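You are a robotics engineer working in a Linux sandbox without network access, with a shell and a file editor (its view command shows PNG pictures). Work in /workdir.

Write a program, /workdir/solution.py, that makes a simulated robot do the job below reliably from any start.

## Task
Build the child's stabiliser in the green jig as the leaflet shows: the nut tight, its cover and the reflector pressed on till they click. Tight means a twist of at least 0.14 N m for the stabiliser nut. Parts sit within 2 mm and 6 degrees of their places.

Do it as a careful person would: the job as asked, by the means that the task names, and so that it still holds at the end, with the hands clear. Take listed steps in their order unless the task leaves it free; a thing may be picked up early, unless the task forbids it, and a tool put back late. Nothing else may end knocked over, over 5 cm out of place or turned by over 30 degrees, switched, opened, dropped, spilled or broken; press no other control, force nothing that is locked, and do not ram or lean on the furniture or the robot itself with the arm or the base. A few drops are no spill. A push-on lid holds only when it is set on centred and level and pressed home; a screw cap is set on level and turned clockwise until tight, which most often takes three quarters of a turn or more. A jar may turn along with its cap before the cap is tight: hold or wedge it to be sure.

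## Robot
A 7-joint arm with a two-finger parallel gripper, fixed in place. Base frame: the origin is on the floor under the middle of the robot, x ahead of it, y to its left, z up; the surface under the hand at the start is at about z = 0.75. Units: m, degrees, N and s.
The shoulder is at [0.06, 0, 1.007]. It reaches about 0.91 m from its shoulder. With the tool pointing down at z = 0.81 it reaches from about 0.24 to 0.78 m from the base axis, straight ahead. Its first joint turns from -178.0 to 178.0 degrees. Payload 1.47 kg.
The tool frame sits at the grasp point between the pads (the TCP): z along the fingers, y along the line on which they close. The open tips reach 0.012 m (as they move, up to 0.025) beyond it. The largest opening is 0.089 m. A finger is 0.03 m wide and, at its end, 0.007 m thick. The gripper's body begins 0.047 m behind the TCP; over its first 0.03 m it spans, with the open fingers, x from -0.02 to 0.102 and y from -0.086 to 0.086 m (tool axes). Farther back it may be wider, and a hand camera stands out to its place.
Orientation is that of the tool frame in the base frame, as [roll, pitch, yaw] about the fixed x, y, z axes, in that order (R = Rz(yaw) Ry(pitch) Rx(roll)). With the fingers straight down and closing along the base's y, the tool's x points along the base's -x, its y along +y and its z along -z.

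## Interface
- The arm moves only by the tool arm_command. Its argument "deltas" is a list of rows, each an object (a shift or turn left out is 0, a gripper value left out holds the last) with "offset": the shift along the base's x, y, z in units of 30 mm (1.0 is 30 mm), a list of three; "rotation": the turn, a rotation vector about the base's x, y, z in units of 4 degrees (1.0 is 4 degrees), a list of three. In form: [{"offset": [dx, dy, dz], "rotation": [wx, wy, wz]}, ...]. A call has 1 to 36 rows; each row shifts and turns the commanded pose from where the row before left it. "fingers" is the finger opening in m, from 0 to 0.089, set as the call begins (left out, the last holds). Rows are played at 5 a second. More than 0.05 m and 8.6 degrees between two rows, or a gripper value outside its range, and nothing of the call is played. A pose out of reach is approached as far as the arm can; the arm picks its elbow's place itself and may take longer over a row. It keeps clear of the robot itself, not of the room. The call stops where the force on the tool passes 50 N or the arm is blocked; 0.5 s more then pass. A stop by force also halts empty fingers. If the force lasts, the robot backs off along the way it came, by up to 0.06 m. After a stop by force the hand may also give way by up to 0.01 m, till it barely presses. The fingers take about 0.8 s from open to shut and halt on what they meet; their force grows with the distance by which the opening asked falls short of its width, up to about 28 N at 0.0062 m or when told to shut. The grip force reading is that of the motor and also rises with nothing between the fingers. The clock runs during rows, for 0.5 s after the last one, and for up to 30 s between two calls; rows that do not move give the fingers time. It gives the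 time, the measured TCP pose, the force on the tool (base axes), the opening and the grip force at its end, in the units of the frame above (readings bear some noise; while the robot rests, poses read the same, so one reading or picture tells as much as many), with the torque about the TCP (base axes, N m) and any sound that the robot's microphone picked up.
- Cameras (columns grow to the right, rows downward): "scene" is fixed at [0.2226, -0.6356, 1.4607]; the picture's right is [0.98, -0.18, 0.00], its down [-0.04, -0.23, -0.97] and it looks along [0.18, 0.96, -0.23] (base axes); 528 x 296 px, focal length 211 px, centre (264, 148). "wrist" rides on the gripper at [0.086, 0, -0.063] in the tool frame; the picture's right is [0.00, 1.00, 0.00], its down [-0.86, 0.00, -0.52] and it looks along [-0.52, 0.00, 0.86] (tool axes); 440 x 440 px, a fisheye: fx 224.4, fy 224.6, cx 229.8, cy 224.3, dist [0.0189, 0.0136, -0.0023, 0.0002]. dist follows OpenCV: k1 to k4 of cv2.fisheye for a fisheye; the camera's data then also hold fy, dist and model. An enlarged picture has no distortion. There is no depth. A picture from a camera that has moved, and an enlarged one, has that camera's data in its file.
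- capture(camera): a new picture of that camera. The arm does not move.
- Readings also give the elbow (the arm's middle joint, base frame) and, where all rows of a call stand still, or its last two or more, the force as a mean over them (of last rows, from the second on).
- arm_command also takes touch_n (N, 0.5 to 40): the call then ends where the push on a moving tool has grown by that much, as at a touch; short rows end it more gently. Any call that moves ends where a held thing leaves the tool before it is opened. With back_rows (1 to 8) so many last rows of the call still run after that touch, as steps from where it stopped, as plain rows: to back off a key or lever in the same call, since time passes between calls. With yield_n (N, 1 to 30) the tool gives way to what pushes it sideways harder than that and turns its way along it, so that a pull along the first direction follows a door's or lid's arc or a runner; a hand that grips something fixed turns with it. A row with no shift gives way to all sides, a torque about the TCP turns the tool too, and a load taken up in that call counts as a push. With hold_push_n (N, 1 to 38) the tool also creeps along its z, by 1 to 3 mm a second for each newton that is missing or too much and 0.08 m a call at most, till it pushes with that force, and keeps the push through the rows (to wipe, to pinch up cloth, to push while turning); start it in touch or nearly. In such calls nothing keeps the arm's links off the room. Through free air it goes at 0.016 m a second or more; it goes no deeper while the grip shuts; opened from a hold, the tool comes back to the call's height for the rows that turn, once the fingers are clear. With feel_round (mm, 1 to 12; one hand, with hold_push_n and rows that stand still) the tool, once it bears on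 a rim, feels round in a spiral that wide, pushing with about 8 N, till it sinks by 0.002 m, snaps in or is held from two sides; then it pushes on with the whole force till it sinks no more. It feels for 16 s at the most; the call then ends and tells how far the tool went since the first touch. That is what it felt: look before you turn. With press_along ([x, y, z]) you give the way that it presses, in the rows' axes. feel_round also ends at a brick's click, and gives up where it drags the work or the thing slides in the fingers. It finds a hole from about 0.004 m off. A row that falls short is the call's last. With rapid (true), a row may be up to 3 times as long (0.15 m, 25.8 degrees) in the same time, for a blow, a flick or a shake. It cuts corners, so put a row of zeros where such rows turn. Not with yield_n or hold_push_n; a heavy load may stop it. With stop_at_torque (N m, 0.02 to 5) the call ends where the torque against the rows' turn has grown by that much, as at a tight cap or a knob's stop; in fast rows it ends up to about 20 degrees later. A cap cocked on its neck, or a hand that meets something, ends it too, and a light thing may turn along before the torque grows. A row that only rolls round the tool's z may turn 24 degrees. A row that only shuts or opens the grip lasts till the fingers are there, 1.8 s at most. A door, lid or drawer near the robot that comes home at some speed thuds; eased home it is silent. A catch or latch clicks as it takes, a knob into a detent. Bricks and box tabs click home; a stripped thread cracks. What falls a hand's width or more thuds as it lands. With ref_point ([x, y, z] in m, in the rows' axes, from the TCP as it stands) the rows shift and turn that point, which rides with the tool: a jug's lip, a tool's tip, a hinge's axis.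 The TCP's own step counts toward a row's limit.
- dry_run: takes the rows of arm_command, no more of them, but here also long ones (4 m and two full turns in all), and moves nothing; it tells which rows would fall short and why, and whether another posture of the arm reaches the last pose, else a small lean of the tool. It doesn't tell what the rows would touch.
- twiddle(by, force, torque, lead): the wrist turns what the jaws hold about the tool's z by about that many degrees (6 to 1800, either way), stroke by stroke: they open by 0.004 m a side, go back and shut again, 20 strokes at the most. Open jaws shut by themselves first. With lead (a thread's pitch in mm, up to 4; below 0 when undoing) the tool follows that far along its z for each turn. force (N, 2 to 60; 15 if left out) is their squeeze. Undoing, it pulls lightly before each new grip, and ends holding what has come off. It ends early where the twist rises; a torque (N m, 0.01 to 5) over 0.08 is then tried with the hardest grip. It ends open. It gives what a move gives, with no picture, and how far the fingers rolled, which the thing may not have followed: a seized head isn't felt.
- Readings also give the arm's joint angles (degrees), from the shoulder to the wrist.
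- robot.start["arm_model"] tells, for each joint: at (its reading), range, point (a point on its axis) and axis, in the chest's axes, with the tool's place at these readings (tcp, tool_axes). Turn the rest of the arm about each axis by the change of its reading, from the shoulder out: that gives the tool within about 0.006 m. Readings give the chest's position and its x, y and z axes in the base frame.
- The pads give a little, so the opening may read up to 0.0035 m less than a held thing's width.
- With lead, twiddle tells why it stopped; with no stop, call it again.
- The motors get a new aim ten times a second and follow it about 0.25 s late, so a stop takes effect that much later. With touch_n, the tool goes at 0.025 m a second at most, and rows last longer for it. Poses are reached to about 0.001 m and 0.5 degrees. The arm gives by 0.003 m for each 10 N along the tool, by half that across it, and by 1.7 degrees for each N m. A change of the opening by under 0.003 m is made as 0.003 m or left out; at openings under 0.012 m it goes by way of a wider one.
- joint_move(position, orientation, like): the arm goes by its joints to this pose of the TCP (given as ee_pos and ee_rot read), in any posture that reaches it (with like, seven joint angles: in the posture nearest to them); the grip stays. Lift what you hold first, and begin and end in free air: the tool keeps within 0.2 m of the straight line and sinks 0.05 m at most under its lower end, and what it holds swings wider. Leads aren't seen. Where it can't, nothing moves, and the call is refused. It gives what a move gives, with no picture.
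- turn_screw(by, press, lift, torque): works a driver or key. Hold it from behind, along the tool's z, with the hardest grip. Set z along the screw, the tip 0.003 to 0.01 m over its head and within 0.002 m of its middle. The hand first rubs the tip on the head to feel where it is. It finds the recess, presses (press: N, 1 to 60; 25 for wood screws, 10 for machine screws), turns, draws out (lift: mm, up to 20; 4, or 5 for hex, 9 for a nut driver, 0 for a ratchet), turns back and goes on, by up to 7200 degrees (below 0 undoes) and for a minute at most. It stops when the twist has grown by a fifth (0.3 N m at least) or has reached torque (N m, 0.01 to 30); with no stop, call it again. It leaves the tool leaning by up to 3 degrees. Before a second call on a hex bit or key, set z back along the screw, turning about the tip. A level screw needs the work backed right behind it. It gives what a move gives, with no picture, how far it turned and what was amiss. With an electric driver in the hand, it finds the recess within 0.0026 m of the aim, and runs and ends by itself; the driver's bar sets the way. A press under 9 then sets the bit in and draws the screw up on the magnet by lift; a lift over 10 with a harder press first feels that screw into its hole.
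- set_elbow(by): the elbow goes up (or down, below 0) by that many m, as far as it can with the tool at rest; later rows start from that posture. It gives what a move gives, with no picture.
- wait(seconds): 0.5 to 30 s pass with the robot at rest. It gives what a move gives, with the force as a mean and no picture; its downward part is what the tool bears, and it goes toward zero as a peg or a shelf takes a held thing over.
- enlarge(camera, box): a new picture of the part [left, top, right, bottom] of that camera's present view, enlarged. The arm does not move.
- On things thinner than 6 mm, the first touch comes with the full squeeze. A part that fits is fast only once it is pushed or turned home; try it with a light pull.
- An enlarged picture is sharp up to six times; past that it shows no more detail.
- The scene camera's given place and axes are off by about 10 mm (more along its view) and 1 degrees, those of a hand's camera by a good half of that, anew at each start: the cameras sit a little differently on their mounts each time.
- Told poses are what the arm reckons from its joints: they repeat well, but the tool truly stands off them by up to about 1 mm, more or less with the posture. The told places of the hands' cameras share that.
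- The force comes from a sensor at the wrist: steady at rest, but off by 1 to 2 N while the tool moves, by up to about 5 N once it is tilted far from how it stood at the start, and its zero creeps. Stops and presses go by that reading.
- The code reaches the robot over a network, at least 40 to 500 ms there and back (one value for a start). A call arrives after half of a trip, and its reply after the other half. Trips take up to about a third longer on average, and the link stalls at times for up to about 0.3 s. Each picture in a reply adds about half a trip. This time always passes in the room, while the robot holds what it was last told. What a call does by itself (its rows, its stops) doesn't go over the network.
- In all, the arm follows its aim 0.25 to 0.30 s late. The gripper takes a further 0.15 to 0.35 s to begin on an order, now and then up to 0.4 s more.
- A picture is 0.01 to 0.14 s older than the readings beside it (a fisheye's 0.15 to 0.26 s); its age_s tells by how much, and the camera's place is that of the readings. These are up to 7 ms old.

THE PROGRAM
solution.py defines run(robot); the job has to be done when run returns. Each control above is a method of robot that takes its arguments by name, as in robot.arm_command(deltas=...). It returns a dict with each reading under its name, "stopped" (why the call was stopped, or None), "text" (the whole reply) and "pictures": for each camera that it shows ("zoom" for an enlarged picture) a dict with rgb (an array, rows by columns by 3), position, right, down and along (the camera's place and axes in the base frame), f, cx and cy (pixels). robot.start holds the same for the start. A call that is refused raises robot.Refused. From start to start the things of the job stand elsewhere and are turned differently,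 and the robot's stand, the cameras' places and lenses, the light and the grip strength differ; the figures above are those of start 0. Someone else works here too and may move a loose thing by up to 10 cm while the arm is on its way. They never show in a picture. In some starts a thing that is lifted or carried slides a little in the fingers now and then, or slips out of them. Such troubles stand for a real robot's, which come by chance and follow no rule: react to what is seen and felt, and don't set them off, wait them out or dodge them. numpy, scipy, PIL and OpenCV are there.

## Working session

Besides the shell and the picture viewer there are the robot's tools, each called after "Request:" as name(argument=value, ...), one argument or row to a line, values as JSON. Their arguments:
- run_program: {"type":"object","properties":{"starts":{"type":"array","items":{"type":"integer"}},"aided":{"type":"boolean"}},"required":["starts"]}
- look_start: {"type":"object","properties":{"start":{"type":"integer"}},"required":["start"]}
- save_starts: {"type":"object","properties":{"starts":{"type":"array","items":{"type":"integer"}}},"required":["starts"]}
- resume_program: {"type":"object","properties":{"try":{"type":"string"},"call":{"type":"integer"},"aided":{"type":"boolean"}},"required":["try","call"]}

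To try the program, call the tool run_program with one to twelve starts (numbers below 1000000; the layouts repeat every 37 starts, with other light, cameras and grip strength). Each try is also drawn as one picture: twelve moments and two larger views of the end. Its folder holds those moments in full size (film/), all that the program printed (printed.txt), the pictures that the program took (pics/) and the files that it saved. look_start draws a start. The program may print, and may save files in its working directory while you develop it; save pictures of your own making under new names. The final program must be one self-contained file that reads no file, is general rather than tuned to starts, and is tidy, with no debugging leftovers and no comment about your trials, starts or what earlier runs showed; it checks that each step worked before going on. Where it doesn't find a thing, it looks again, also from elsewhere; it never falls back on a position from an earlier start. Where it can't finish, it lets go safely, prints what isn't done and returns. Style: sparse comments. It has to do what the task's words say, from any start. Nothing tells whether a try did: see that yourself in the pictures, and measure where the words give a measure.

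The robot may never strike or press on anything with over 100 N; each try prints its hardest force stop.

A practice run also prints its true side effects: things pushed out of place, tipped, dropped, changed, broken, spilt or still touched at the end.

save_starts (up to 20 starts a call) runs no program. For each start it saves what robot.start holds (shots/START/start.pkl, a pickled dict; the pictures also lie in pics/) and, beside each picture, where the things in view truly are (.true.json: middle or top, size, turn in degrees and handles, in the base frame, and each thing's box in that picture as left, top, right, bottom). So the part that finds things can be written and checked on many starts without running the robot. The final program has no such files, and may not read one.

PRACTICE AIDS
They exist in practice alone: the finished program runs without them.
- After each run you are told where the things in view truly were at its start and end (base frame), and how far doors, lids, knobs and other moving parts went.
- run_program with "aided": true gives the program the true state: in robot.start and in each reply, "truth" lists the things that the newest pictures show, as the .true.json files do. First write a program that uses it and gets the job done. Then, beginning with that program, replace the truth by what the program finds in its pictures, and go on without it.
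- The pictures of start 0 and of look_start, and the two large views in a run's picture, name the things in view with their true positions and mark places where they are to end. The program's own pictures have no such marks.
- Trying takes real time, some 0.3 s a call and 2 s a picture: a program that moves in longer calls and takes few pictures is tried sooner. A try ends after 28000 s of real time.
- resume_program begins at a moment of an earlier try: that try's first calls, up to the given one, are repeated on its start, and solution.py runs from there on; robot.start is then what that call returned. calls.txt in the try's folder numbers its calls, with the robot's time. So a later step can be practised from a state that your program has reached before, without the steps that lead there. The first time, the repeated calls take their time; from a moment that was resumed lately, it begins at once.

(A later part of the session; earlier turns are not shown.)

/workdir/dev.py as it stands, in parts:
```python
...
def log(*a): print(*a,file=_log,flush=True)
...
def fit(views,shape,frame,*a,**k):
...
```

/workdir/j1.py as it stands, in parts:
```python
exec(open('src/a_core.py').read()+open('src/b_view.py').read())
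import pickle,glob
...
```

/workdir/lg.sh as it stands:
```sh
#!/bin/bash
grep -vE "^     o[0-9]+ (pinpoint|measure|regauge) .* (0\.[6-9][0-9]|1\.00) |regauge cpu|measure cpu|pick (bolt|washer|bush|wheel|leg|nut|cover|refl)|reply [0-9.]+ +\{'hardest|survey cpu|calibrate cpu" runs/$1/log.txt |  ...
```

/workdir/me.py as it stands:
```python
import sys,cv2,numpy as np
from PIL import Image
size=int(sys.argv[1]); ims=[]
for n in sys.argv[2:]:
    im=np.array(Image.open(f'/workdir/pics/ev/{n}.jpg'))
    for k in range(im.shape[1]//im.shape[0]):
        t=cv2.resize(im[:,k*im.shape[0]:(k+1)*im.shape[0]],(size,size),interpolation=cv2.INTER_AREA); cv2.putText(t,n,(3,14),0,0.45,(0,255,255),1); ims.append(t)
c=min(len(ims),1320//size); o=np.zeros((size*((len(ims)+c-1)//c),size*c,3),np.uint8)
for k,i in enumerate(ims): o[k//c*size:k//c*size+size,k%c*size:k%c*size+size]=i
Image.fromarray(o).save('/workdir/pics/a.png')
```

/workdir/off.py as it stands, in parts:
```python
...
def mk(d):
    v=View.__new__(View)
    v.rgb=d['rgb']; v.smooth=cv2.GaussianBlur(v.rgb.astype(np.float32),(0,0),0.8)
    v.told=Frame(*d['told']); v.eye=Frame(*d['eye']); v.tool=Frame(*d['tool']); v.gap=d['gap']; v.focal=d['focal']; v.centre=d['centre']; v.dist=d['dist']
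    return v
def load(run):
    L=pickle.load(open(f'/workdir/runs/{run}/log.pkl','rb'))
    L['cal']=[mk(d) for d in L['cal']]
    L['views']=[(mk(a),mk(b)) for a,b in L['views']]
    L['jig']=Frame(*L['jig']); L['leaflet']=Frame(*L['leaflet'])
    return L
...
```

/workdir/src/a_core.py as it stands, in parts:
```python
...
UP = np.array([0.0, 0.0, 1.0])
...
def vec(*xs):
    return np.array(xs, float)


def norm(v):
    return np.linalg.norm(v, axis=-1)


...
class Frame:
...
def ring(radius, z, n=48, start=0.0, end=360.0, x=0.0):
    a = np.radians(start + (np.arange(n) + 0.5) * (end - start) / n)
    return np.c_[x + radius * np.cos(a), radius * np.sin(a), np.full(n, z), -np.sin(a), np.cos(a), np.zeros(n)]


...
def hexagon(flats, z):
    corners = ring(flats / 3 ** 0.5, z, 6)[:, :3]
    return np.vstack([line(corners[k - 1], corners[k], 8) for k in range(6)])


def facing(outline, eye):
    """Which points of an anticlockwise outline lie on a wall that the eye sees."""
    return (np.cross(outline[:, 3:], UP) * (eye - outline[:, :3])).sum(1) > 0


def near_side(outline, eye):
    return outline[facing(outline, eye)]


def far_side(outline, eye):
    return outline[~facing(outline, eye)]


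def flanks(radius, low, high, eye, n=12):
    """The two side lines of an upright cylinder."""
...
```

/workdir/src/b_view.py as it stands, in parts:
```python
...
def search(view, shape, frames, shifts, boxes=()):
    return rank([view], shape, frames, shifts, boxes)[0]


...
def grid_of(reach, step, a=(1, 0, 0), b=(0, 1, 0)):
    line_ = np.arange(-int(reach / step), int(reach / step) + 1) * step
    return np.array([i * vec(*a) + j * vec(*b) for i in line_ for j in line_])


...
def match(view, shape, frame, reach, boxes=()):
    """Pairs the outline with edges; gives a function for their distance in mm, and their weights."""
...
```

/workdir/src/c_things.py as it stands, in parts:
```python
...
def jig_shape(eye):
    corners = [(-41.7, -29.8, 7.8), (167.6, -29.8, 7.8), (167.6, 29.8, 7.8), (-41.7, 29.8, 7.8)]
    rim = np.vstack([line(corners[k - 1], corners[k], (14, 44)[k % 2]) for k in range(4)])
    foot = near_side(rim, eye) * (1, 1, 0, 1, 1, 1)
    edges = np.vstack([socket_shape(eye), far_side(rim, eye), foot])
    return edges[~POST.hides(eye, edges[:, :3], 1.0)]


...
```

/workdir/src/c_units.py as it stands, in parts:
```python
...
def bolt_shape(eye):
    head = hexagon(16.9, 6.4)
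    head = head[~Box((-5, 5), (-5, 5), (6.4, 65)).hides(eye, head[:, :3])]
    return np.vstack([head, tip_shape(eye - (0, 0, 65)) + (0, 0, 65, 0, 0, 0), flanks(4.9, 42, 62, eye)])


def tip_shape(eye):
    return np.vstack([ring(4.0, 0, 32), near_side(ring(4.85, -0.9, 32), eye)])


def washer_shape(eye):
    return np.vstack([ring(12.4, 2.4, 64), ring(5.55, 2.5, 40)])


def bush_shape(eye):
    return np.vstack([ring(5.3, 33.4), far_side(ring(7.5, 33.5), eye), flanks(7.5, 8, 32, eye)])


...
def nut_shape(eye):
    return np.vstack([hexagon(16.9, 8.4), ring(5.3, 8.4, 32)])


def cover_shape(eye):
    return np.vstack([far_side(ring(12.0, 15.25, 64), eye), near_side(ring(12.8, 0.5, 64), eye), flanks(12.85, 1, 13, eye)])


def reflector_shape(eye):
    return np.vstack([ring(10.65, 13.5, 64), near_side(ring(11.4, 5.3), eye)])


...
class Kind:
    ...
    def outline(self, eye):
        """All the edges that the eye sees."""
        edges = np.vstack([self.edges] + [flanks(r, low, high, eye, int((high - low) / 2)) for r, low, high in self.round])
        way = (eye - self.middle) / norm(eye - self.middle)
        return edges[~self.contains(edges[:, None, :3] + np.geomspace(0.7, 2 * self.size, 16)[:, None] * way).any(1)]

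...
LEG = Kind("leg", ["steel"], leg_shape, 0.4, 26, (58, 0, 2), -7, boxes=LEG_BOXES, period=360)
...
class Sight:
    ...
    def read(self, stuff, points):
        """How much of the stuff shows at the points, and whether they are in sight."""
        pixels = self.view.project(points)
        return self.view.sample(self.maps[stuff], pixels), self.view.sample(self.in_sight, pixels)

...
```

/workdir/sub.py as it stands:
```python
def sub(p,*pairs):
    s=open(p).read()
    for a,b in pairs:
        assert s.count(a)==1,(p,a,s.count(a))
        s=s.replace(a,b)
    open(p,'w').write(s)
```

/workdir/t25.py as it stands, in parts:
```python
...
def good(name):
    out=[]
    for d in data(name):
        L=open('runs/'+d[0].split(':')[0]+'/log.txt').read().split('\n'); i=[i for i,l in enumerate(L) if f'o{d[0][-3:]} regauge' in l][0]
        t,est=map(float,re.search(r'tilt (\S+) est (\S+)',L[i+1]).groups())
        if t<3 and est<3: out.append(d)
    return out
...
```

```bash
cd /workdir && cp -r src src_034 && python3 - <<'E'
from sub import sub
sub('src/a_core.py',
('''def facing(outline, eye):
    """Which points of an anticlockwise outline lie on a wall that the eye sees."""
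    return (np.cross(outline[:, 3:], UP) * (eye - outline[:, :3])).sum(1) > 0


def near_side(outline, eye):
    return outline[facing(outline, eye)]


def far_side(outline, eye):
    return outline[~facing(outline, eye)]
''','''def facing(outline, eye, slope=0):
    """The points of an anticlockwise outline whose face the eye sees. The slope is that of the face's
    normal: 0 on an outer wall, 90 on a top and 180 in a bore."""
    normals = np.cos(np.radians(slope)) * np.cross(outline[:, 3:], UP) + np.sin(np.radians(slope)) * UP
    return outline[(normals * (eye - outline[:, :3])).sum(1) > 0]


def circles(eye, *edges):
    """What the eye sees of a round thing's edges, each given by its radius, height and slope."""
    return np.vstack([facing(ring(radius, z, int(np.clip(5 * radius, 32, 64))), eye, slope) for radius, z, slope in edges])
'''))
sub('src/c_things.py',
("foot = near_side(rim, eye) * (1, 1, 0, 1, 1, 1)","foot = facing(rim, eye) * (1, 1, 0, 1, 1, 1)"),
("far_side(rim, eye), foot]","facing(rim, eye, 180), foot]"))
sub('src/c_units.py',
('''    return np.vstack([head, tip_shape(eye - (0, 0, 65)) + (0, 0, 65, 0, 0, 0), flanks(4.9, 42, 62, eye)])


def tip_shape(eye):
    return np.vstack([ring(4.0, 0, 32), near_side(ring(4.85, -0.9, 32), eye)])
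''','''    return np.vstack([head, circles(eye, (4.0, 65, 90), (4.85, 64.1, 0)), flanks(4.9, 42, 62, eye)])
'''),
("    return np.vstack([ring(12.4, 2.4, 64), ring(5.55, 2.5, 40)])","    return circles(eye, (12.0, 2.5, 90), (12.47, 1.9, 30), (12.47, 0.35, 0), (5.72, 2.5, 90), (5.33, 2.1, 150), (5.33, 0.35, 180))"),
("    return np.vstack([ring(5.3, 33.4), far_side(ring(7.5, 33.5), eye), flanks(7.5, 8, 32, eye)])",
 "    return np.vstack([circles(eye, (5.28, 33.4, 135), (5.86, 34, 90), (7.1, 34, 90), (7.55, 33.5, 45), (7.55, 0.45, 0)), flanks(7.5, 8, 32, eye)])"),
("    return np.vstack([hexagon(16.9, 8.4), ring(5.3, 8.4, 32)])","    return np.vstack([hexagon(16.9, 8.4), facing(hexagon(16.9, 0), eye), ring(5.3, 8.4, 32)])"),
("    return np.vstack([far_side(ring(12.0, 15.25, 64), eye), near_side(ring(12.8, 0.5, 64), eye), flanks(12.85, 1, 13, eye)])",
 "    return np.vstack([circles(eye, (11.95, 15.2, 180), (12.75, 0.4, 0)), flanks(12.85, 1, 13, eye)])"),
("    return np.vstack([ring(10.65, 13.5, 64), near_side(ring(11.4, 5.3), eye)])","    return circles(eye, (8.92, 15, 90), (10.62, 12.1, 32), (11.5, 11.65, 0), (11.5, 5.05, 0))"),
)
E
grep -n "near_side\|far_side" src/*.py dev.py
cat > t26.py <<'E'
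from off import *
import re
from multiprocessing import Pool
from collections import defaultdict
def work(f):
    r,b=f.rsplit('/',1); n,name,who,old=re.match(r'o(\d+)_([a-z]+)_([a-z_]+)_(\d+)',b).groups(); kind=globals()[name.upper()]
    d,_,F=pickle.load(open(f'{r}/v{n}.pkl','rb')); v=mk(d); F=Frame(*F)
    G=search(v,kind.shape,[F],grid_of(1.5,0.3))
    G,s=fit([v],kind.shape,G,(2,2,0.7,0,0,3*bool(kind.period)))
    return name,who,int(old)/100,s,r[5:]+':'+n,F.lean
if __name__=='__main__':
    fs=[f for k in sys.argv[1:] for r in('025','029','032','033','034') for w in ('measure','pinpoint','find_on_axis','regauge') for f in glob.glob(f'runs/{r}_*/o*_{k}_{w}_*.jpg')]
    R=Pool(2).map(work,fs); S=defaultdict(list)
    for r in R: S[r[0],r[1],'pos' if r[2]>0.52 else 'neg'].append(r)
    for k in sorted(S):
        X=np.array([r[2:4] for r in S[k]]); o=sorted(S[k],key=lambda r:r[3]*(1 if k[2]=='pos' else -1))[:3]
        print(*k,len(X),'old',np.percentile(X[:,0],[0,10,50,100]),'new',np.percentile(X[:,1],[0,10,50,100]),*[f'{r[4]}={r[3]:.2f}({r[2]},{r[5]:.0f})' for r in o])
E
python3 t26.py washer bush nut reflector | cut -c1-220
```

```text
bush find_on_axis neg 3 old [0.32 0.33 0.35 0.45] new [0.26 0.32 0.59 0.86] 029_start6:044=0.86(0.45,0) 029_start6:045=0.59(0.35,0) 032_start12:100=0.26(0.32,0)
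bush find_on_axis pos 27 old [0.6  0.66 0.69 0.79] new [0.67 0.71 0.72 0.81] 029_start1:029=0.67(0.73,0) 025_start1:038=0.68(0.68,0) 032_start11:067=0.70(0.6,0)
bush measure pos 74 old [0.66 0.76 0.94 1.  ] new [0.69 0.76 0.89 0.99] 032_start11:052=0.69(0.99,0) 032_start11:051=0.69(0.99,0) 029_start16:028=0.69(0.66,90)
bush pinpoint pos 78 old [0.66 0.84 0.97 1.  ] new [0.7  0.89 0.93 0.97] 032_start12:104=0.70(0.82,88) 032_start12:105=0.70(0.89,88) 029_start16:029=0.81(0.66,90)
bush regauge pos 96 old [0.91 0.96 0.99 1.  ] new [0.91 0.93 0.96 0.99] 025_start18:028=0.91(0.95,1) 029_start2:021=0.91(1.0,0) 033_start39:023=0.92(0.91,0)
nut find_on_axis pos 45 old [0.73 0.78 0.91 1.  ] new [0.68 0.74 0.93 0.99] 034_start9:083=0.68(0.78,0) 029_start2:068=0.70(0.73,0) 034_start7:071=0.72(0.81,0)
nut measure neg 6 old [0.22 0.23 0.28 0.51] new [0.24 0.24 0.3  0.49] 032_start14:018=0.49(0.51,85) 032_start14:044=0.34(0.3,80) 032_start14:024=0.33(0.33,88)
nut measure pos 75 old [0.53 0.85 1.   1.  ] new [0.54 0.86 1.   1.  ] 032_start14:042=0.54(0.53,89) 032_start14:030=0.58(0.58,87) 032_start14:022=0.59(0.61,84)
nut pinpoint neg 10 old [0.   0.   0.26 0.5 ] new [0.   0.   0.24 0.88] 033_start40:017=0.88(0.3,0) 033_start40:019=0.87(0.31,3) 032_start14:038=0.30(0.25,76)
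nut pinpoint pos 66 old [0.57 0.8  0.98 1.  ] new [0.8  0.86 0.93 1.  ] 025_start18:066=0.80(0.89,0) 025_start18:065=0.80(0.94,0) 033_start37:041=0.83(0.9,0)
nut regauge neg 2 old [0.32 0.33 0.34 0.37] new [0.28 0.29 0.3  0.32] 025_start1:013=0.32(0.37,0) 034_start8:062=0.28(0.32,0)
nut regauge pos 61 old [0.67 0.83 0.98 1.  ] new [0.79 0.85 0.97 1.  ] 025_start2:063=0.79(0.79,0) 025_start2:064=0.79(0.79,0) 025_start1:014=0.82(0.67,0)
reflector find_on_axis neg 3 old [0.19 0.2  0.23 0.42] new [0.23 0.27 0.39 0.58] 025_start2:086=0.58(0.42,0) 025_start2:087=0.39(0.19,0) 025_start2:088=0.23(0.23,0)
reflector find_on_axis pos 19 old [0.63 0.85 0.97 1.  ] new [0.58 0.8  0.85 0.91] 025_start2:085=0.58(0.63,0) 025_start13:084=0.78(0.96,0) 025_start1:109=0.80(0.91,1)
reflector measure neg 4 old [0.38 0.42 0.5  0.51] new [0.57 0.57 0.75 0.95] 029_start2:096=0.95(0.5,0) 034_start8:077=0.92(0.38,0) 029_start2:078=0.58(0.51,0)
reflector measure pos 80 old [0.53 0.7  1.   1.  ] new [0.28 0.59 0.89 1.  ] 033_start39:049=0.28(0.54,0) 029_start2:088=0.43(0.79,17) 025_start13:078=0.48(0.59,29)
reflector pinpoint neg 2 old [0.41 0.42 0.46 0.51] new [0.33 0.39 0.63 0.93] 029_start3:078=0.93(0.51,0) 025_start18:085=0.33(0.41,0)
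reflector pinpoint pos 82 old [0.54 0.7  0.87 0.98] new [0.36 0.67 0.84 0.95] 025_start18:084=0.36(0.54,0) 029_start2:090=0.36(0.54,17) 029_start2:089=0.39(0.65,17)
reflector regauge neg 3 old [0.24 0.27 0.4  0.44] new [0.29 0.31 0.41 0.87] 033_start52:049=0.87(0.44,0) 025_start2:081=0.41(0.24,29) 029_start2:093=0.29(0.4,26)
reflector regauge pos 73 old [0.53 0.65 0.79 1.  ] new [0.48 0.62 0.86 0.93] 029_start2:094=0.48(0.59,19) 025_start2:084=0.48(0.79,0) 025_start2:082=0.48(0.79,44)
washer find_on_axis neg 13 old [0.21 0.23 0.25 0.32] new [0.23 0.24 0.29 0.36] 032_start9:047=0.36(0.21,0) 034_start0:077=0.34(0.26,0) 034_start0:059=0.32(0.26,0)
washer find_on_axis pos 65 old [0.71 0.77 0.79 0.86] new [0.63 0.66 0.74 0.82] 033_start54:016=0.63(0.77,0) 025_start5:016=0.64(0.78,0) 033_start43:022=0.64(0.79,0)
washer measure neg 9 old [0.1  0.13 0.24 0.34] new [0.09 0.12 0.19 0.34] 034_start0:081=0.34(0.34,86) 034_start16:020=0.32(0.31,74) 034_start0:111=0.29(0.27,79)
washer measure pos 211 old [0.56 0.73 0.88 1.  ] new [0.46 0.61 0.79 1.  ] 029_start1:014=0.46(0.76,0) 025_start1:023=0.48(0.73,0) 025_start1:024=0.48(0.73,0)
washer pinpoint neg 8 old [0.   0.06 0.28 0.4 ] new [0.   0.   0.16 0.37] 034_start0:085=0.37(0.4,88) 034_start0:084=0.37(0.37,88) 034_start0:082=0.26(0.24,86)
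washer pinpoint pos 190 old [0.62 0.8  0.88 0.99] new [0.68 0.84 0.88 0.94] 033_start46:026=0.68(0.87,0) 033_start54:061=0.81(0.76,0) 025_start18:058=0.81(0.86,0)
washer regauge neg 1 old [0.51 0.51 0.51 0.51] new [0.97 0.97 0.97 0.97] 034_start0:043=0.97(0.51,0)
washer regauge pos 226 old [0.7  0.78 0.87 0.99] new [0.79 0.84 0.92 1.  ] 025_start2:037=0.79(0.87,0) 025_start2:053=0.81(0.72,0) 033_start37:068=0.81(0.72,0)
```

```bash
cd /workdir && python3 - <<'E'
from sub import sub
sub('src/c_units.py',
('''def washer_shape(eye):
''','''def washer_shape(eye):
    """The chamfers can be told from the rims only from the side."""
    if eye[2] > 0.93 * norm(eye):
        return circles(eye, (12.4, 2.3, 90), (5.5, 2.3, 90))
'''))
E
python3 t26.py washer | cut -c1-220
cat > t27.py <<'E'
from t26 import *
fs=[f for r in('025','029','032','033','034') for w in ('measure',) for f in glob.glob(f'runs/{r}_*/o*_reflector_{w}_*.jpg')]
for r in sorted(map(work,fs),key=lambda r:r[3]):
    L=open('runs/'+r[4].split(':')[0]+'/log.txt').read().split('\n'); i=[i for i,l in enumerate(L) if f'o{r[4][-3:]} measure' in l][0]
    if r[3]<0.86: print(r[4],r[2],round(r[3],2),round(r[5]),[re.sub(' +',' ',l)[:70] for l in L[i+1:i+3] if 'measure cpu' in l or 'TROUBLE in m' in l])
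E
python3 t27.py
```

```text
washer find_on_axis neg 13 old [0.21 0.23 0.25 0.32] new [0.25 0.26 0.35 0.4 ] 034_start0:059=0.40(0.26,0) 034_start0:123=0.40(0.27,0) 034_start0:077=0.38(0.26,0)
washer find_on_axis pos 65 old [0.71 0.77 0.79 0.86] new [0.63 0.66 0.74 0.82] 033_start54:016=0.63(0.77,0) 025_start5:016=0.64(0.78,0) 033_start43:022=0.64(0.79,0)
washer measure neg 9 old [0.1  0.13 0.24 0.34] new [0.13 0.13 0.2  0.34] 034_start0:081=0.34(0.34,86) 034_start16:020=0.32(0.31,74) 034_start0:111=0.29(0.27,79)
washer measure pos 211 old [0.56 0.73 0.88 1.  ] new [0.66 0.77 0.89 1.  ] 032_start0:052=0.66(0.56,0) 033_start51:066=0.66(0.79,0) 029_start10:034=0.67(0.71,0)
washer pinpoint neg 8 old [0.   0.06 0.28 0.4 ] new [0.   0.   0.16 0.37] 034_start0:085=0.37(0.4,88) 034_start0:084=0.37(0.37,88) 034_start0:082=0.26(0.24,86)
washer pinpoint pos 190 old [0.62 0.8  0.88 0.99] new [0.68 0.84 0.88 0.94] 033_start46:026=0.68(0.87,0) 033_start54:061=0.81(0.76,0) 025_start18:058=0.81(0.86,0)
washer regauge neg 1 old [0.51 0.51 0.51 0.51] new [0.97 0.97 0.97 0.97] 034_start0:043=0.97(0.51,0)
washer regauge pos 226 old [0.7  0.78 0.87 0.99] new [0.79 0.84 0.92 1.  ] 025_start2:037=0.79(0.87,0) 025_start2:053=0.81(0.72,0) 033_start37:068=0.81(0.72,0)
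033_start39:049 0.54 0.28 0 [' TROUBLE in measure the reflector is not where it seemed to be s1']
029_start2:088 0.79 0.43 17 [' measure cpu 0.4 true-est [ 1. -0.8 0.6] tilt 29 est 17']
025_start13:078 0.59 0.48 29 [' measure cpu 1.0 true-est [-0.2 0.5 0. ] tilt 0 est 0']
025_start18:083 0.66 0.55 29 [' measure cpu 0.8 true-est [-1.5 1.7 1.3] tilt 29 est 0']
029_start2:080 0.8 0.55 20 [' measure cpu 0.2 true-est [ 0.7 -0.7 -0.2] tilt 29 est 20']
025_start2:078 0.7 0.57 29 [' measure cpu 0.7 true-est [ 0.9 -1. -0.1] tilt 29 est 29']
025_start1:102 0.5 0.57 29 [' measure cpu 1.0 true-est [ 0.4 0.1 -0.6] tilt 0 est 0']
029_start2:078 0.51 0.58 0 [' TROUBLE in measure the reflector is not where it seemed to be']
025_start2:076 0.54 0.58 0 []
025_start5:084 0.69 0.59 29 [' measure cpu 0.7 true-est [0.3 0.8 0.1] tilt 0 est 0']
029_start2:077 0.55 0.59 0 [' TROUBLE in measure the reflector is not where it seemed to be']
025_start4:077 0.7 0.59 29 [' measure cpu 1.1 true-est [-1. -0.2 0.1] tilt 0 est 0']
025_start2:077 0.53 0.59 0 [' measure cpu 0.7 true-est [ 0.9 -1. -0.1] tilt 29 est 29']
033_start39:048 0.66 0.62 0 [' TROUBLE in measure the reflector is not where it seemed to be s1']
029_start2:084 0.86 0.73 30 [' measure cpu 0.2 true-est [ 0.4 -0.2 1. ] tilt 29 est 30']
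025_start18:081 0.75 0.73 0 []
025_start18:082 0.74 0.73 0 [' measure cpu 0.8 true-est [-1.5 1.7 1.3] tilt 29 est 0']
033_start47:029 1.0 0.76 0 [' measure cpu 0.4 true-est [-0. -0.3 -0.4] tilt 0 est 0']
033_start47:030 1.0 0.76 0 [' measure cpu 0.4 true-est [-0. -0.3 -0.4] tilt 0 est 0']
032_start11:119 1.0 0.77 0 [' measure cpu 0.7 true-est [ 0.3 1.2 -0.8] tilt 0 est 0']
032_start11:118 1.0 0.77 0 [' measure cpu 0.7 true-est [ 0.3 1.2 -0.8] tilt 0 est 0']
033_start51:052 1.0 0.78 0 [' measure cpu 0.3 true-est [ 0.3 -0.6 -0.2] tilt 0 est 0']
033_start51:051 1.0 0.79 0 [' measure cpu 0.3 true-est [ 0.3 -0.6 -0.2] tilt 0 est 0']
033_start51:006 1.0 0.82 0 [' measure cpu 0.3 true-est [-0.7 -0.7 -0.2] tilt 0 est 0']
033_start51:007 1.0 0.82 0 [' measure cpu 0.3 true-est [-0.7 -0.7 -0.2] tilt 0 est 0']
034_start6:081 1.0 0.82 0 [' measure cpu 0.4 true-est [ 0.6 0.3 -0.1] tilt 0 est 0']
034_start6:082 1.0 0.82 0 [' measure cpu 0.4 true-est [ 0.6 0.3 -0.1] tilt 0 est 0']
025_start13:076 0.79 0.84 0 []
025_start13:077 0.79 0.84 0 [' measure cpu 1.0 true-est [-0.2 0.5 0. ] tilt 0 est 0']
033_start40:025 1.0 0.85 0 [' measure cpu 0.4 true-est [1.7 0.4 0.1] tilt 0 est 0']
033_start40:026 1.0 0.85 0 [' measure cpu 0.4 true-est [1.7 0.4 0.1] tilt 0 est 0']
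033_start44:047 1.0 0.85 0 [' measure cpu 0.3 true-est [ 0.6 -0.2 -1. ] tilt 0 est 0']
033_start44:046 1.0 0.85 0 [' measure cpu 0.3 true-est [ 0.6 -0.2 -1. ] tilt 0 est 0']
034_start7:002 1.0 0.85 0 [' measure cpu 0.4 true-est [-0.9 0.8 -0.1] tilt 0 est 0']
034_start7:001 1.0 0.85 0 [' measure cpu 0.4 true-est [-0.9 0.8 -0.1] tilt 0 est 0']
```

```bash
cd /workdir && cat > t28.py <<'E'
from off import *
import re
from multiprocessing import Pool
def cases(name):
    for r in sorted(glob.glob('runs/025*')+glob.glob('runs/029*')+glob.glob('runs/03[34]*')):
        L=open(r+'/log.txt').read().split('\n')
        for i,l in enumerate(L):
            m=re.search(r'measure cpu \S+ true-est \[(.*?)\] tilt (\S+) est (\S+)',l)
            o=re.search(r'o(\d+) measure '+name,L[i-1])
            if m and o and float(m.group(2))<3 and float(m.group(3))<3:
                p=[re.search(r'o(\d+) pinpoint '+name,x) for x in L[i+1:i+5]]; p=[x for x in p if x]
                if p: yield r,o.group(1),p[0].group(1),np.array(m.group(1).split(),float),name
def work(a):
    r,n1,n2,e,name=a; kind=globals()[name.upper()]
    above=mk(pickle.load(open(f'{r}/v{n1}.pkl','rb'))[0]); d,F,old=pickle.load(open(f'{r}/v{n2}.pkl','rb')); view=mk(d); F=Frame(*F); old=Frame(*old)
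    true=F.p+e; slack=vec(2,2,0.7,0,0,3*bool(kind.period))+vec(0,0,0.5,1,1,0)*(kind is LEG)
    A,_=fit([above,view],kind.shape,F,slack)
    G=search(view,kind.shape,[F],grid_of(2.1,0.15))
    B,_=fit([above,view],kind.shape,G,slack,(0.6,0.4,0.3),prior=F)
    C,s=fit([view],kind.shape,G,slack,(0.5,0.3,0.3),prior=F)
    return [(x.p-true)[2] for x in (F,old,A,B,C)]+[norm((x.p-true)[:2]) for x in (F,old,A,B,C)]
if __name__=='__main__':
  for name in sys.argv[1:]:
    X=np.array(Pool(2).map(work,list(cases(name)))); print(name,len(X),'z mean',X[:,:5].mean(0),'sd',X[:,:5].std(0),'max',abs(X[:,:5]).max(0),'xy',X[:,5:].mean(0),X[:,5:].max(0))
E
python3 t28.py washer reflector bush nut cover bolt wheel leg
```

```text
washer 85 z mean [-0.02  0.14  0.5   0.34  0.52] sd [0.5  0.58 0.58 0.57 0.52] max [1.2  1.39 1.75 1.5  1.56] xy [0.74 0.7  0.67 0.7  0.72] [1.79 1.65 1.49 1.49 1.65]
reflector 29 z mean [0.12 0.06 0.86 0.69 0.51] sd [0.48 0.71 0.67 0.62 0.62] max [1.1  1.89 2.15 2.15 2.26] xy [0.77 0.75 0.75 0.75 0.83] [1.75 1.81 1.87 1.86 1.98]
bush 32 z mean [-0.13  0.2   0.28  0.23  0.44] sd [0.45 0.5  0.5  0.51 0.44] max [1.   1.51 1.87 1.87 1.36] xy [0.78 0.75 0.74 0.74 0.73] [2.06 2.03 2.12 2.12 2.15]
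nut 31 z mean [0.4  0.19 0.2  0.2  0.67] sd [0.44 0.66 0.66 0.66 0.58] max [1.3  2.02 2.04 2.04 1.58] xy [0.67 0.64 0.64 0.62 0.75] [1.46 1.5  1.48 1.48 2.33]
cover 34 z mean [-0.13 -0.04  0.1  -0.01 -0.26] sd [0.43 0.64 0.63 0.52 0.43] max [1.1  1.5  1.43 1.43 1.27] xy [0.53 0.54 0.55 0.59 0.69] [1.42 1.33 1.35 1.36 1.25]
bolt 31 z mean [0.41 0.7  0.7  0.7  0.65] sd [0.45 0.61 0.61 0.62 0.65] max [1.3  2.04 2.04 2.11 1.74] xy [0.67 0.69 0.69 0.7  0.77] [1.53 1.49 1.49 1.49 1.64]
wheel 28 z mean [0.45 0.25 0.25 0.25 0.06] sd [0.53 0.58 0.58 0.58 0.59] max [1.4 1.3 1.3 1.3 1.3] xy [0.67 0.63 0.63 0.63 0.63] [1.61 1.63 1.63 1.64 1.54]
leg 27 z mean [0.54 0.77 0.77 0.6  3.56] sd [0.51 1.24 1.24 1.13 0.98] max [1.7  3.69 3.69 3.67 5.19] xy [1.12 1.06 1.06 1.05 1.38] [10.28  8.4   8.4   7.33  7.69]
```

```bash
cd /workdir && grep -h -B2 "push feel" runs/02[59]*/log.txt runs/03*/log.txt | grep -v "^--" | sed 's/  */ /g; s/; the commanded pose.*{/ {/; s/the tool went since the first touch/went/' | cut -c1-150 | awk 'NR%3==1{a=$0} NR%3==2{b=$0} NR%3==0{print substr(a,7,26),"|",substr(b,14),"|",substr($0,12,45)}'
```

```text
4 foot [-0.3 0.7 75.5] F [ | stopped in row 8: it sank and bears again, or is held from two sides {'went': [-0.001, -0.002, -0.0185]}  | foot [ 0.8 -0.7 56.8] F [ 0. -0.2 0.7] gap 23
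4 foot [41.8 0.2 60.4] F [ |  stopped in row 8: it sank and bears again, or is held from two sides {'went': [0.0015, -0.0016, -0.0036]}  | foot [43.8 0.2 56.5] F [-1.3 0.7 1.1] gap 22.
4 foot [-0.1 -0.5 16.2] F  | {'went': [0.0004, -0.0003, -0.0011]}  | foot [-0.1 0.7 11.3] F [-3.2 -0.1 5.5] gap 9.
4 foot [42.2 -0.2 60.8] F  | stopped in row 8: it sank and bears again, or is held from two sides {'went': [-0.0019, -0.0043, -0.0028]}  | foot [43.6 -4.2 58. ] F [ 0. -0.3 -0.1] gap 2
4 foot [42.5 0.3 60.9] F [ | {'went': [0.0001, 0.0005, -0.0003]}  | foot [42.2 0.8 57.7] F [ 3.2 -7. 9.5] gap 23.
4 foot [41.5 0.2 61.6] F [ | {'went': [0.0002, -0.0019, -0.0039]}  | foot [42.8 -0.4 57.6] F [1.4 1. 8.4] gap 22.8
4 foot [42.2 0.4 60.6] F [ | stopped in row 8: it sank and bears again, or is held from two sides {'went': [0.0001, -0.0022, -0.003]}  | foot [43.6 -0.2 57.5] F [0.8 2.4 0.4] gap 22.
4 foot [41.5 0.4 61.2] F [ | {'went': [0.0004, -0.0008, -0.0039]}  | foot [42.8 0.8 57.1] F [ 0.5 -2. 9.1] gap 22.
4 foot [41.7 -0.4 61.5] F  | {'went': [0.0004, -0.0019, -0.004]}  | foot [43.6 0.1 57.7] F [-1.4 -2.3 10.4] gap 2
4 foot [ 0.1 0.3 67.5] F [ | {'went': [-0.0015, 0.0022, -0.0003]}  | foot [-0.7 -1.4 67.5] F [0.4 0.6 7. ] gap 15.
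4 foot [ 0.5 0.6 29.2] F [ | {'went': [0.0015, -0.0009, -0.0012]}  | foot [ 0.2 2.2 27.5] F [-4.4 2. 9.1] gap 14.5
4 foot [ 1. 0.8 35.2] F [  | stopped in row 8: it sank and bears again, or is held from two sides {'went': [0.0015, -0.0005, -0.0087]}  | foot [ 0.4 1.9 26. ] F [ 0.4 -0.3 0. ] gap 14
4 foot [ 0.6 0.4 75.9] F [ | {'went': [0.0, -0.0013, -0.0001]}  | foot [ 1. -0.6 20.6] F [-0.6 -2.1 9. ] gap 24
4 foot [ 0.3 0.7 16.6] F [ | {'went': [0.0011, 0.0008, -0.0009]}  | foot [ 0.5 3.1 11.5] F [1.2 0.8 3.9] gap 10.1
4 foot [-0. -0.1 16.4] F [ | {'went': [0.0003, 0.0003, -0.0058]}  | foot [ 0.2 -0.3 10.8] F [-2.5 -1.5 7.9] gap 1
4 foot [-0.2 0.4 74.7] F [ | {'went': [0.0018, -0.0021, -0.0008]}  | foot [ 2.8 1.8 74.1] F [-0.5 0.2 7.5] gap 23.
4 foot [ 0.3 0.8 78. ] F [ | {'went': [0.0003, -0.0009, -0.0031]}  | foot [-0.2 1.3 71.1] F [1.7 2.1 7.1] gap 16.8
4 foot [41.8 0.5 61.4] F [ | stopped in row 8: it sank and bears again, or is held from two sides {'went': [-0.0019, 0.0002, -0.0049], 'heard': 'snap'}  | foot [43.2 -0.2 56.5] F [ 1.2 -0.3 0.3] gap 2
4 foot [42. -0. 61.2] F [- | stopped in row 8: it sank and bears again, or is held from two sides {'went': [0.0002, -0.0015, -0.0036]}  | foot [43.1 0.1 57.4] F [0. 0.7 1.6] gap 22.7
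4 foot [42.1 -0.1 60.3] F  | {'went': [-0.0014, -0.0021, -0.0031]}  | foot [42.6 -1.8 57.5] F [1.2 5.2 8.9] gap 22.
4 foot [ 0.3 0.4 74.9] F [ | stopped in row 8: it sank and bears again, or is held from two sides {'went': [0.0012, -0.002, -0.0176]}  | foot [ 2.1 0.7 56.3] F [ 0.6 -0.2 1.8] gap 24
4 foot [42.5 0.6 60.5] F [ | stopped in row 8: it sank and bears again, or is held from two sides {'went': [0.0002, -0.0016, 0.0002]}  | foot [42.9 0.4 57.8] F [0.5 0.2 1.3] gap 22.8
```

```bash
cd /workdir && cat > sl3.py <<'E'
import glob,re,numpy as np
R=[]
for f in sorted(glob.glob('runs/033*/log.txt')):
    L=[l for l in open(f).read().split('\n') if re.search('DROP|LIES|not seen|skip',l)]
    for a,b in zip(L,L[1:]+['']):
        if 'DROP' in a:
            k=a.split()[1]; p=np.array(re.search(r'\[(.*?)\]',a).group(1).split(),float)
            if 'LIES' in b:
                q=np.array(re.search(r'\[(.*?)\]',b).group(1).split(),float); R.append((k,p,q))
            elif 'not seen' in b: R.append((k,p,None))
for k in 'bolt washer bush wheel leg nut cover reflector'.split():
    print(k,' '.join(f"h{r[1][2]:.0f}{'*' if np.hypot(*r[1][:2])<62 else ''}:"+(f"{np.hypot(*(r[2]-r[1])[:2]):.0f}" if r[2] is not None else f'LOST(v{r[1][1]:.0f})') for r in sorted([r for r in R if r[0]==k],key=lambda r:r[1][2])))
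E
python3 sl3.py
```

```text
bolt 
washer h44:1 h44:3 h45:1 h50:13 h61:111 h65:34 h76:46 h79:93 h79:240 h84:27 h85:147 h88:21 h94*:28 h96:28 h100:102 h100:36 h109:198 h110:314 h112*:18 h115:63 h115:127 h115:62 h118:36 h134:417
bush h59*:24 h109*:3 h121*:64
wheel h52:8 h52:6 h107:16 h112:31 h137*:19 h138*:208
leg h62:17 h64:6 h67:2 h112:43 h122:42 h133:47 h133:23 h138:40 h140:52 h153:45 h161:11 h170:34
nut h48:12 h60:11 h67:56 h84:57 h90:54 h94:21 h95:54 h98*:25 h98*:LOST(v-4) h104:43 h121*:80
cover h50:18 h54:48 h57:43 h61:33 h63:110 h76:963 h86*:10 h88*:6 h91*:192 h125*:301 h132*:168 h133*:497
reflector h48:41 h84:65 h84:34 h84:5 h87*:42 h92:20 h99:25 h107*:2 h121:52 h144:56 h152:LOST(v5)
```

```bash
cd /workdir && cat ev.py | head -70; grep -n "def sample" -A25 me.py | head -5
```

```text
exec(open('/workdir/off.py').read())
import os
from multiprocessing import Pool
cv2.setNumThreads(1)
def un(x):
    if isinstance(x,list): return [un(v) for v in x]
    if isinstance(x,tuple) and x and isinstance(x[0],str):
        if x[0]=='K': return globals()[x[1].upper()]
        if x[0]=='F': return Kind(x[1],[],None,0,0,(0,0,0),0,x[2])
        if x[0]=='S': return [s for s in STEPS if s.name==x[1]][0]
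        if x[0]=='D': return {un(a):un(b) for a,b in x[1]}
        if x[0]=='O':
            o=object.__new__(globals()[x[1]]); vars(o).update({k:un(v) for k,v in x[2].items()}); return o
    return x
def sample(f):
    d=pickle.load(open(f,'rb')); s=un(d['job']); s.camera.arm=s.arm
    for k,v in dict(finds=[]).items():
        if not hasattr(s,k): setattr(s,k,v)
    s.fakes=[p for p in s.loose if p.kind.from_above is None]
    s.loose=[p for p in s.loose if p.kind.from_above is not None or p.kind.name not in ('leg','wheel')]
    return d,s,globals()[d['kind'].upper()],[mk(v) for v in d['views']]
def one(f):
    d,s,kind,views=sample(f); t=d['truth']; c=vec(*t['centre'])*1e3; t0=time.process_time()
    name=f.split('/')[-2][:3]+'_'+f.split('/')[-2].split('start')[1]+'_'+f[-6:-4]
    if len(views)<2 or c[2]<700: return name,kind.name,None
    sights=[s.sight(v) for v in views]
    F,sup=s.pose_of(kind,sights,d['guess']) if hasattr(s,'pose_of') else find_pose(sights,kind,d['guess'],s.known(),s.screens(),s.on_ground)
    ims=[draw(v,F(v.outline(kind.outline,F)[::2,:3]),k=1) if F else v.rgb for v in views]
    cv2.imwrite(f'/workdir/pics/ev/{name}.jpg',np.hstack(ims)[...,::-1])
    if F is None: return name,kind.name,(999,999,0,t['tilt'],0,0,s.jig.local(c))
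    tl=t['tilt']; dl=abs(F.lean-tl)
    if kind.two_way: dl=min(dl,abs(180-F.lean-tl))
    return name,kind.name,(norm(F(kind.middle)-c),dl,sup,tl,F.lean,time.process_time()-t0,s.jig.local(c))
if __name__=='__main__':
    os.makedirs('/workdir/pics/ev',exist_ok=True)
    fs=sorted(glob.glob('/workdir/runs/*/d[0-9][0-9].pkl'))
    if len(sys.argv)>1: fs=[f for f in fs if any(a in (f.split('/')[-2][:3]+'_'+f.split('/')[-2].split('start')[1]+'_'+f[-6:-4]) or a==pickle.load(open(f,'rb'))['kind'] for a in sys.argv[1:])]
    with Pool(2) as p: R=p.map(one,fs,1)
    good={}
    for n,k,r in sorted(R,key=lambda r:r[1]):
        if r is None: continue
        ok=r[0]<3.5 and r[1]<9
        good.setdefault(k,[]).append((ok,r[2],r[5]))
        if not ok: print(n,k,'err %.1f dl %.0f sup %.2f true %.0f est %.0f'%r[:5],r[6].round())
    for k,v in good.items(): print(k,sum(x[0] for x in v),'/',len(v),'sup',np.round(sorted(x[1] for x in v if x[0]),2)[:6],'cpu %.1f'%max(x[2] for x in v))
```

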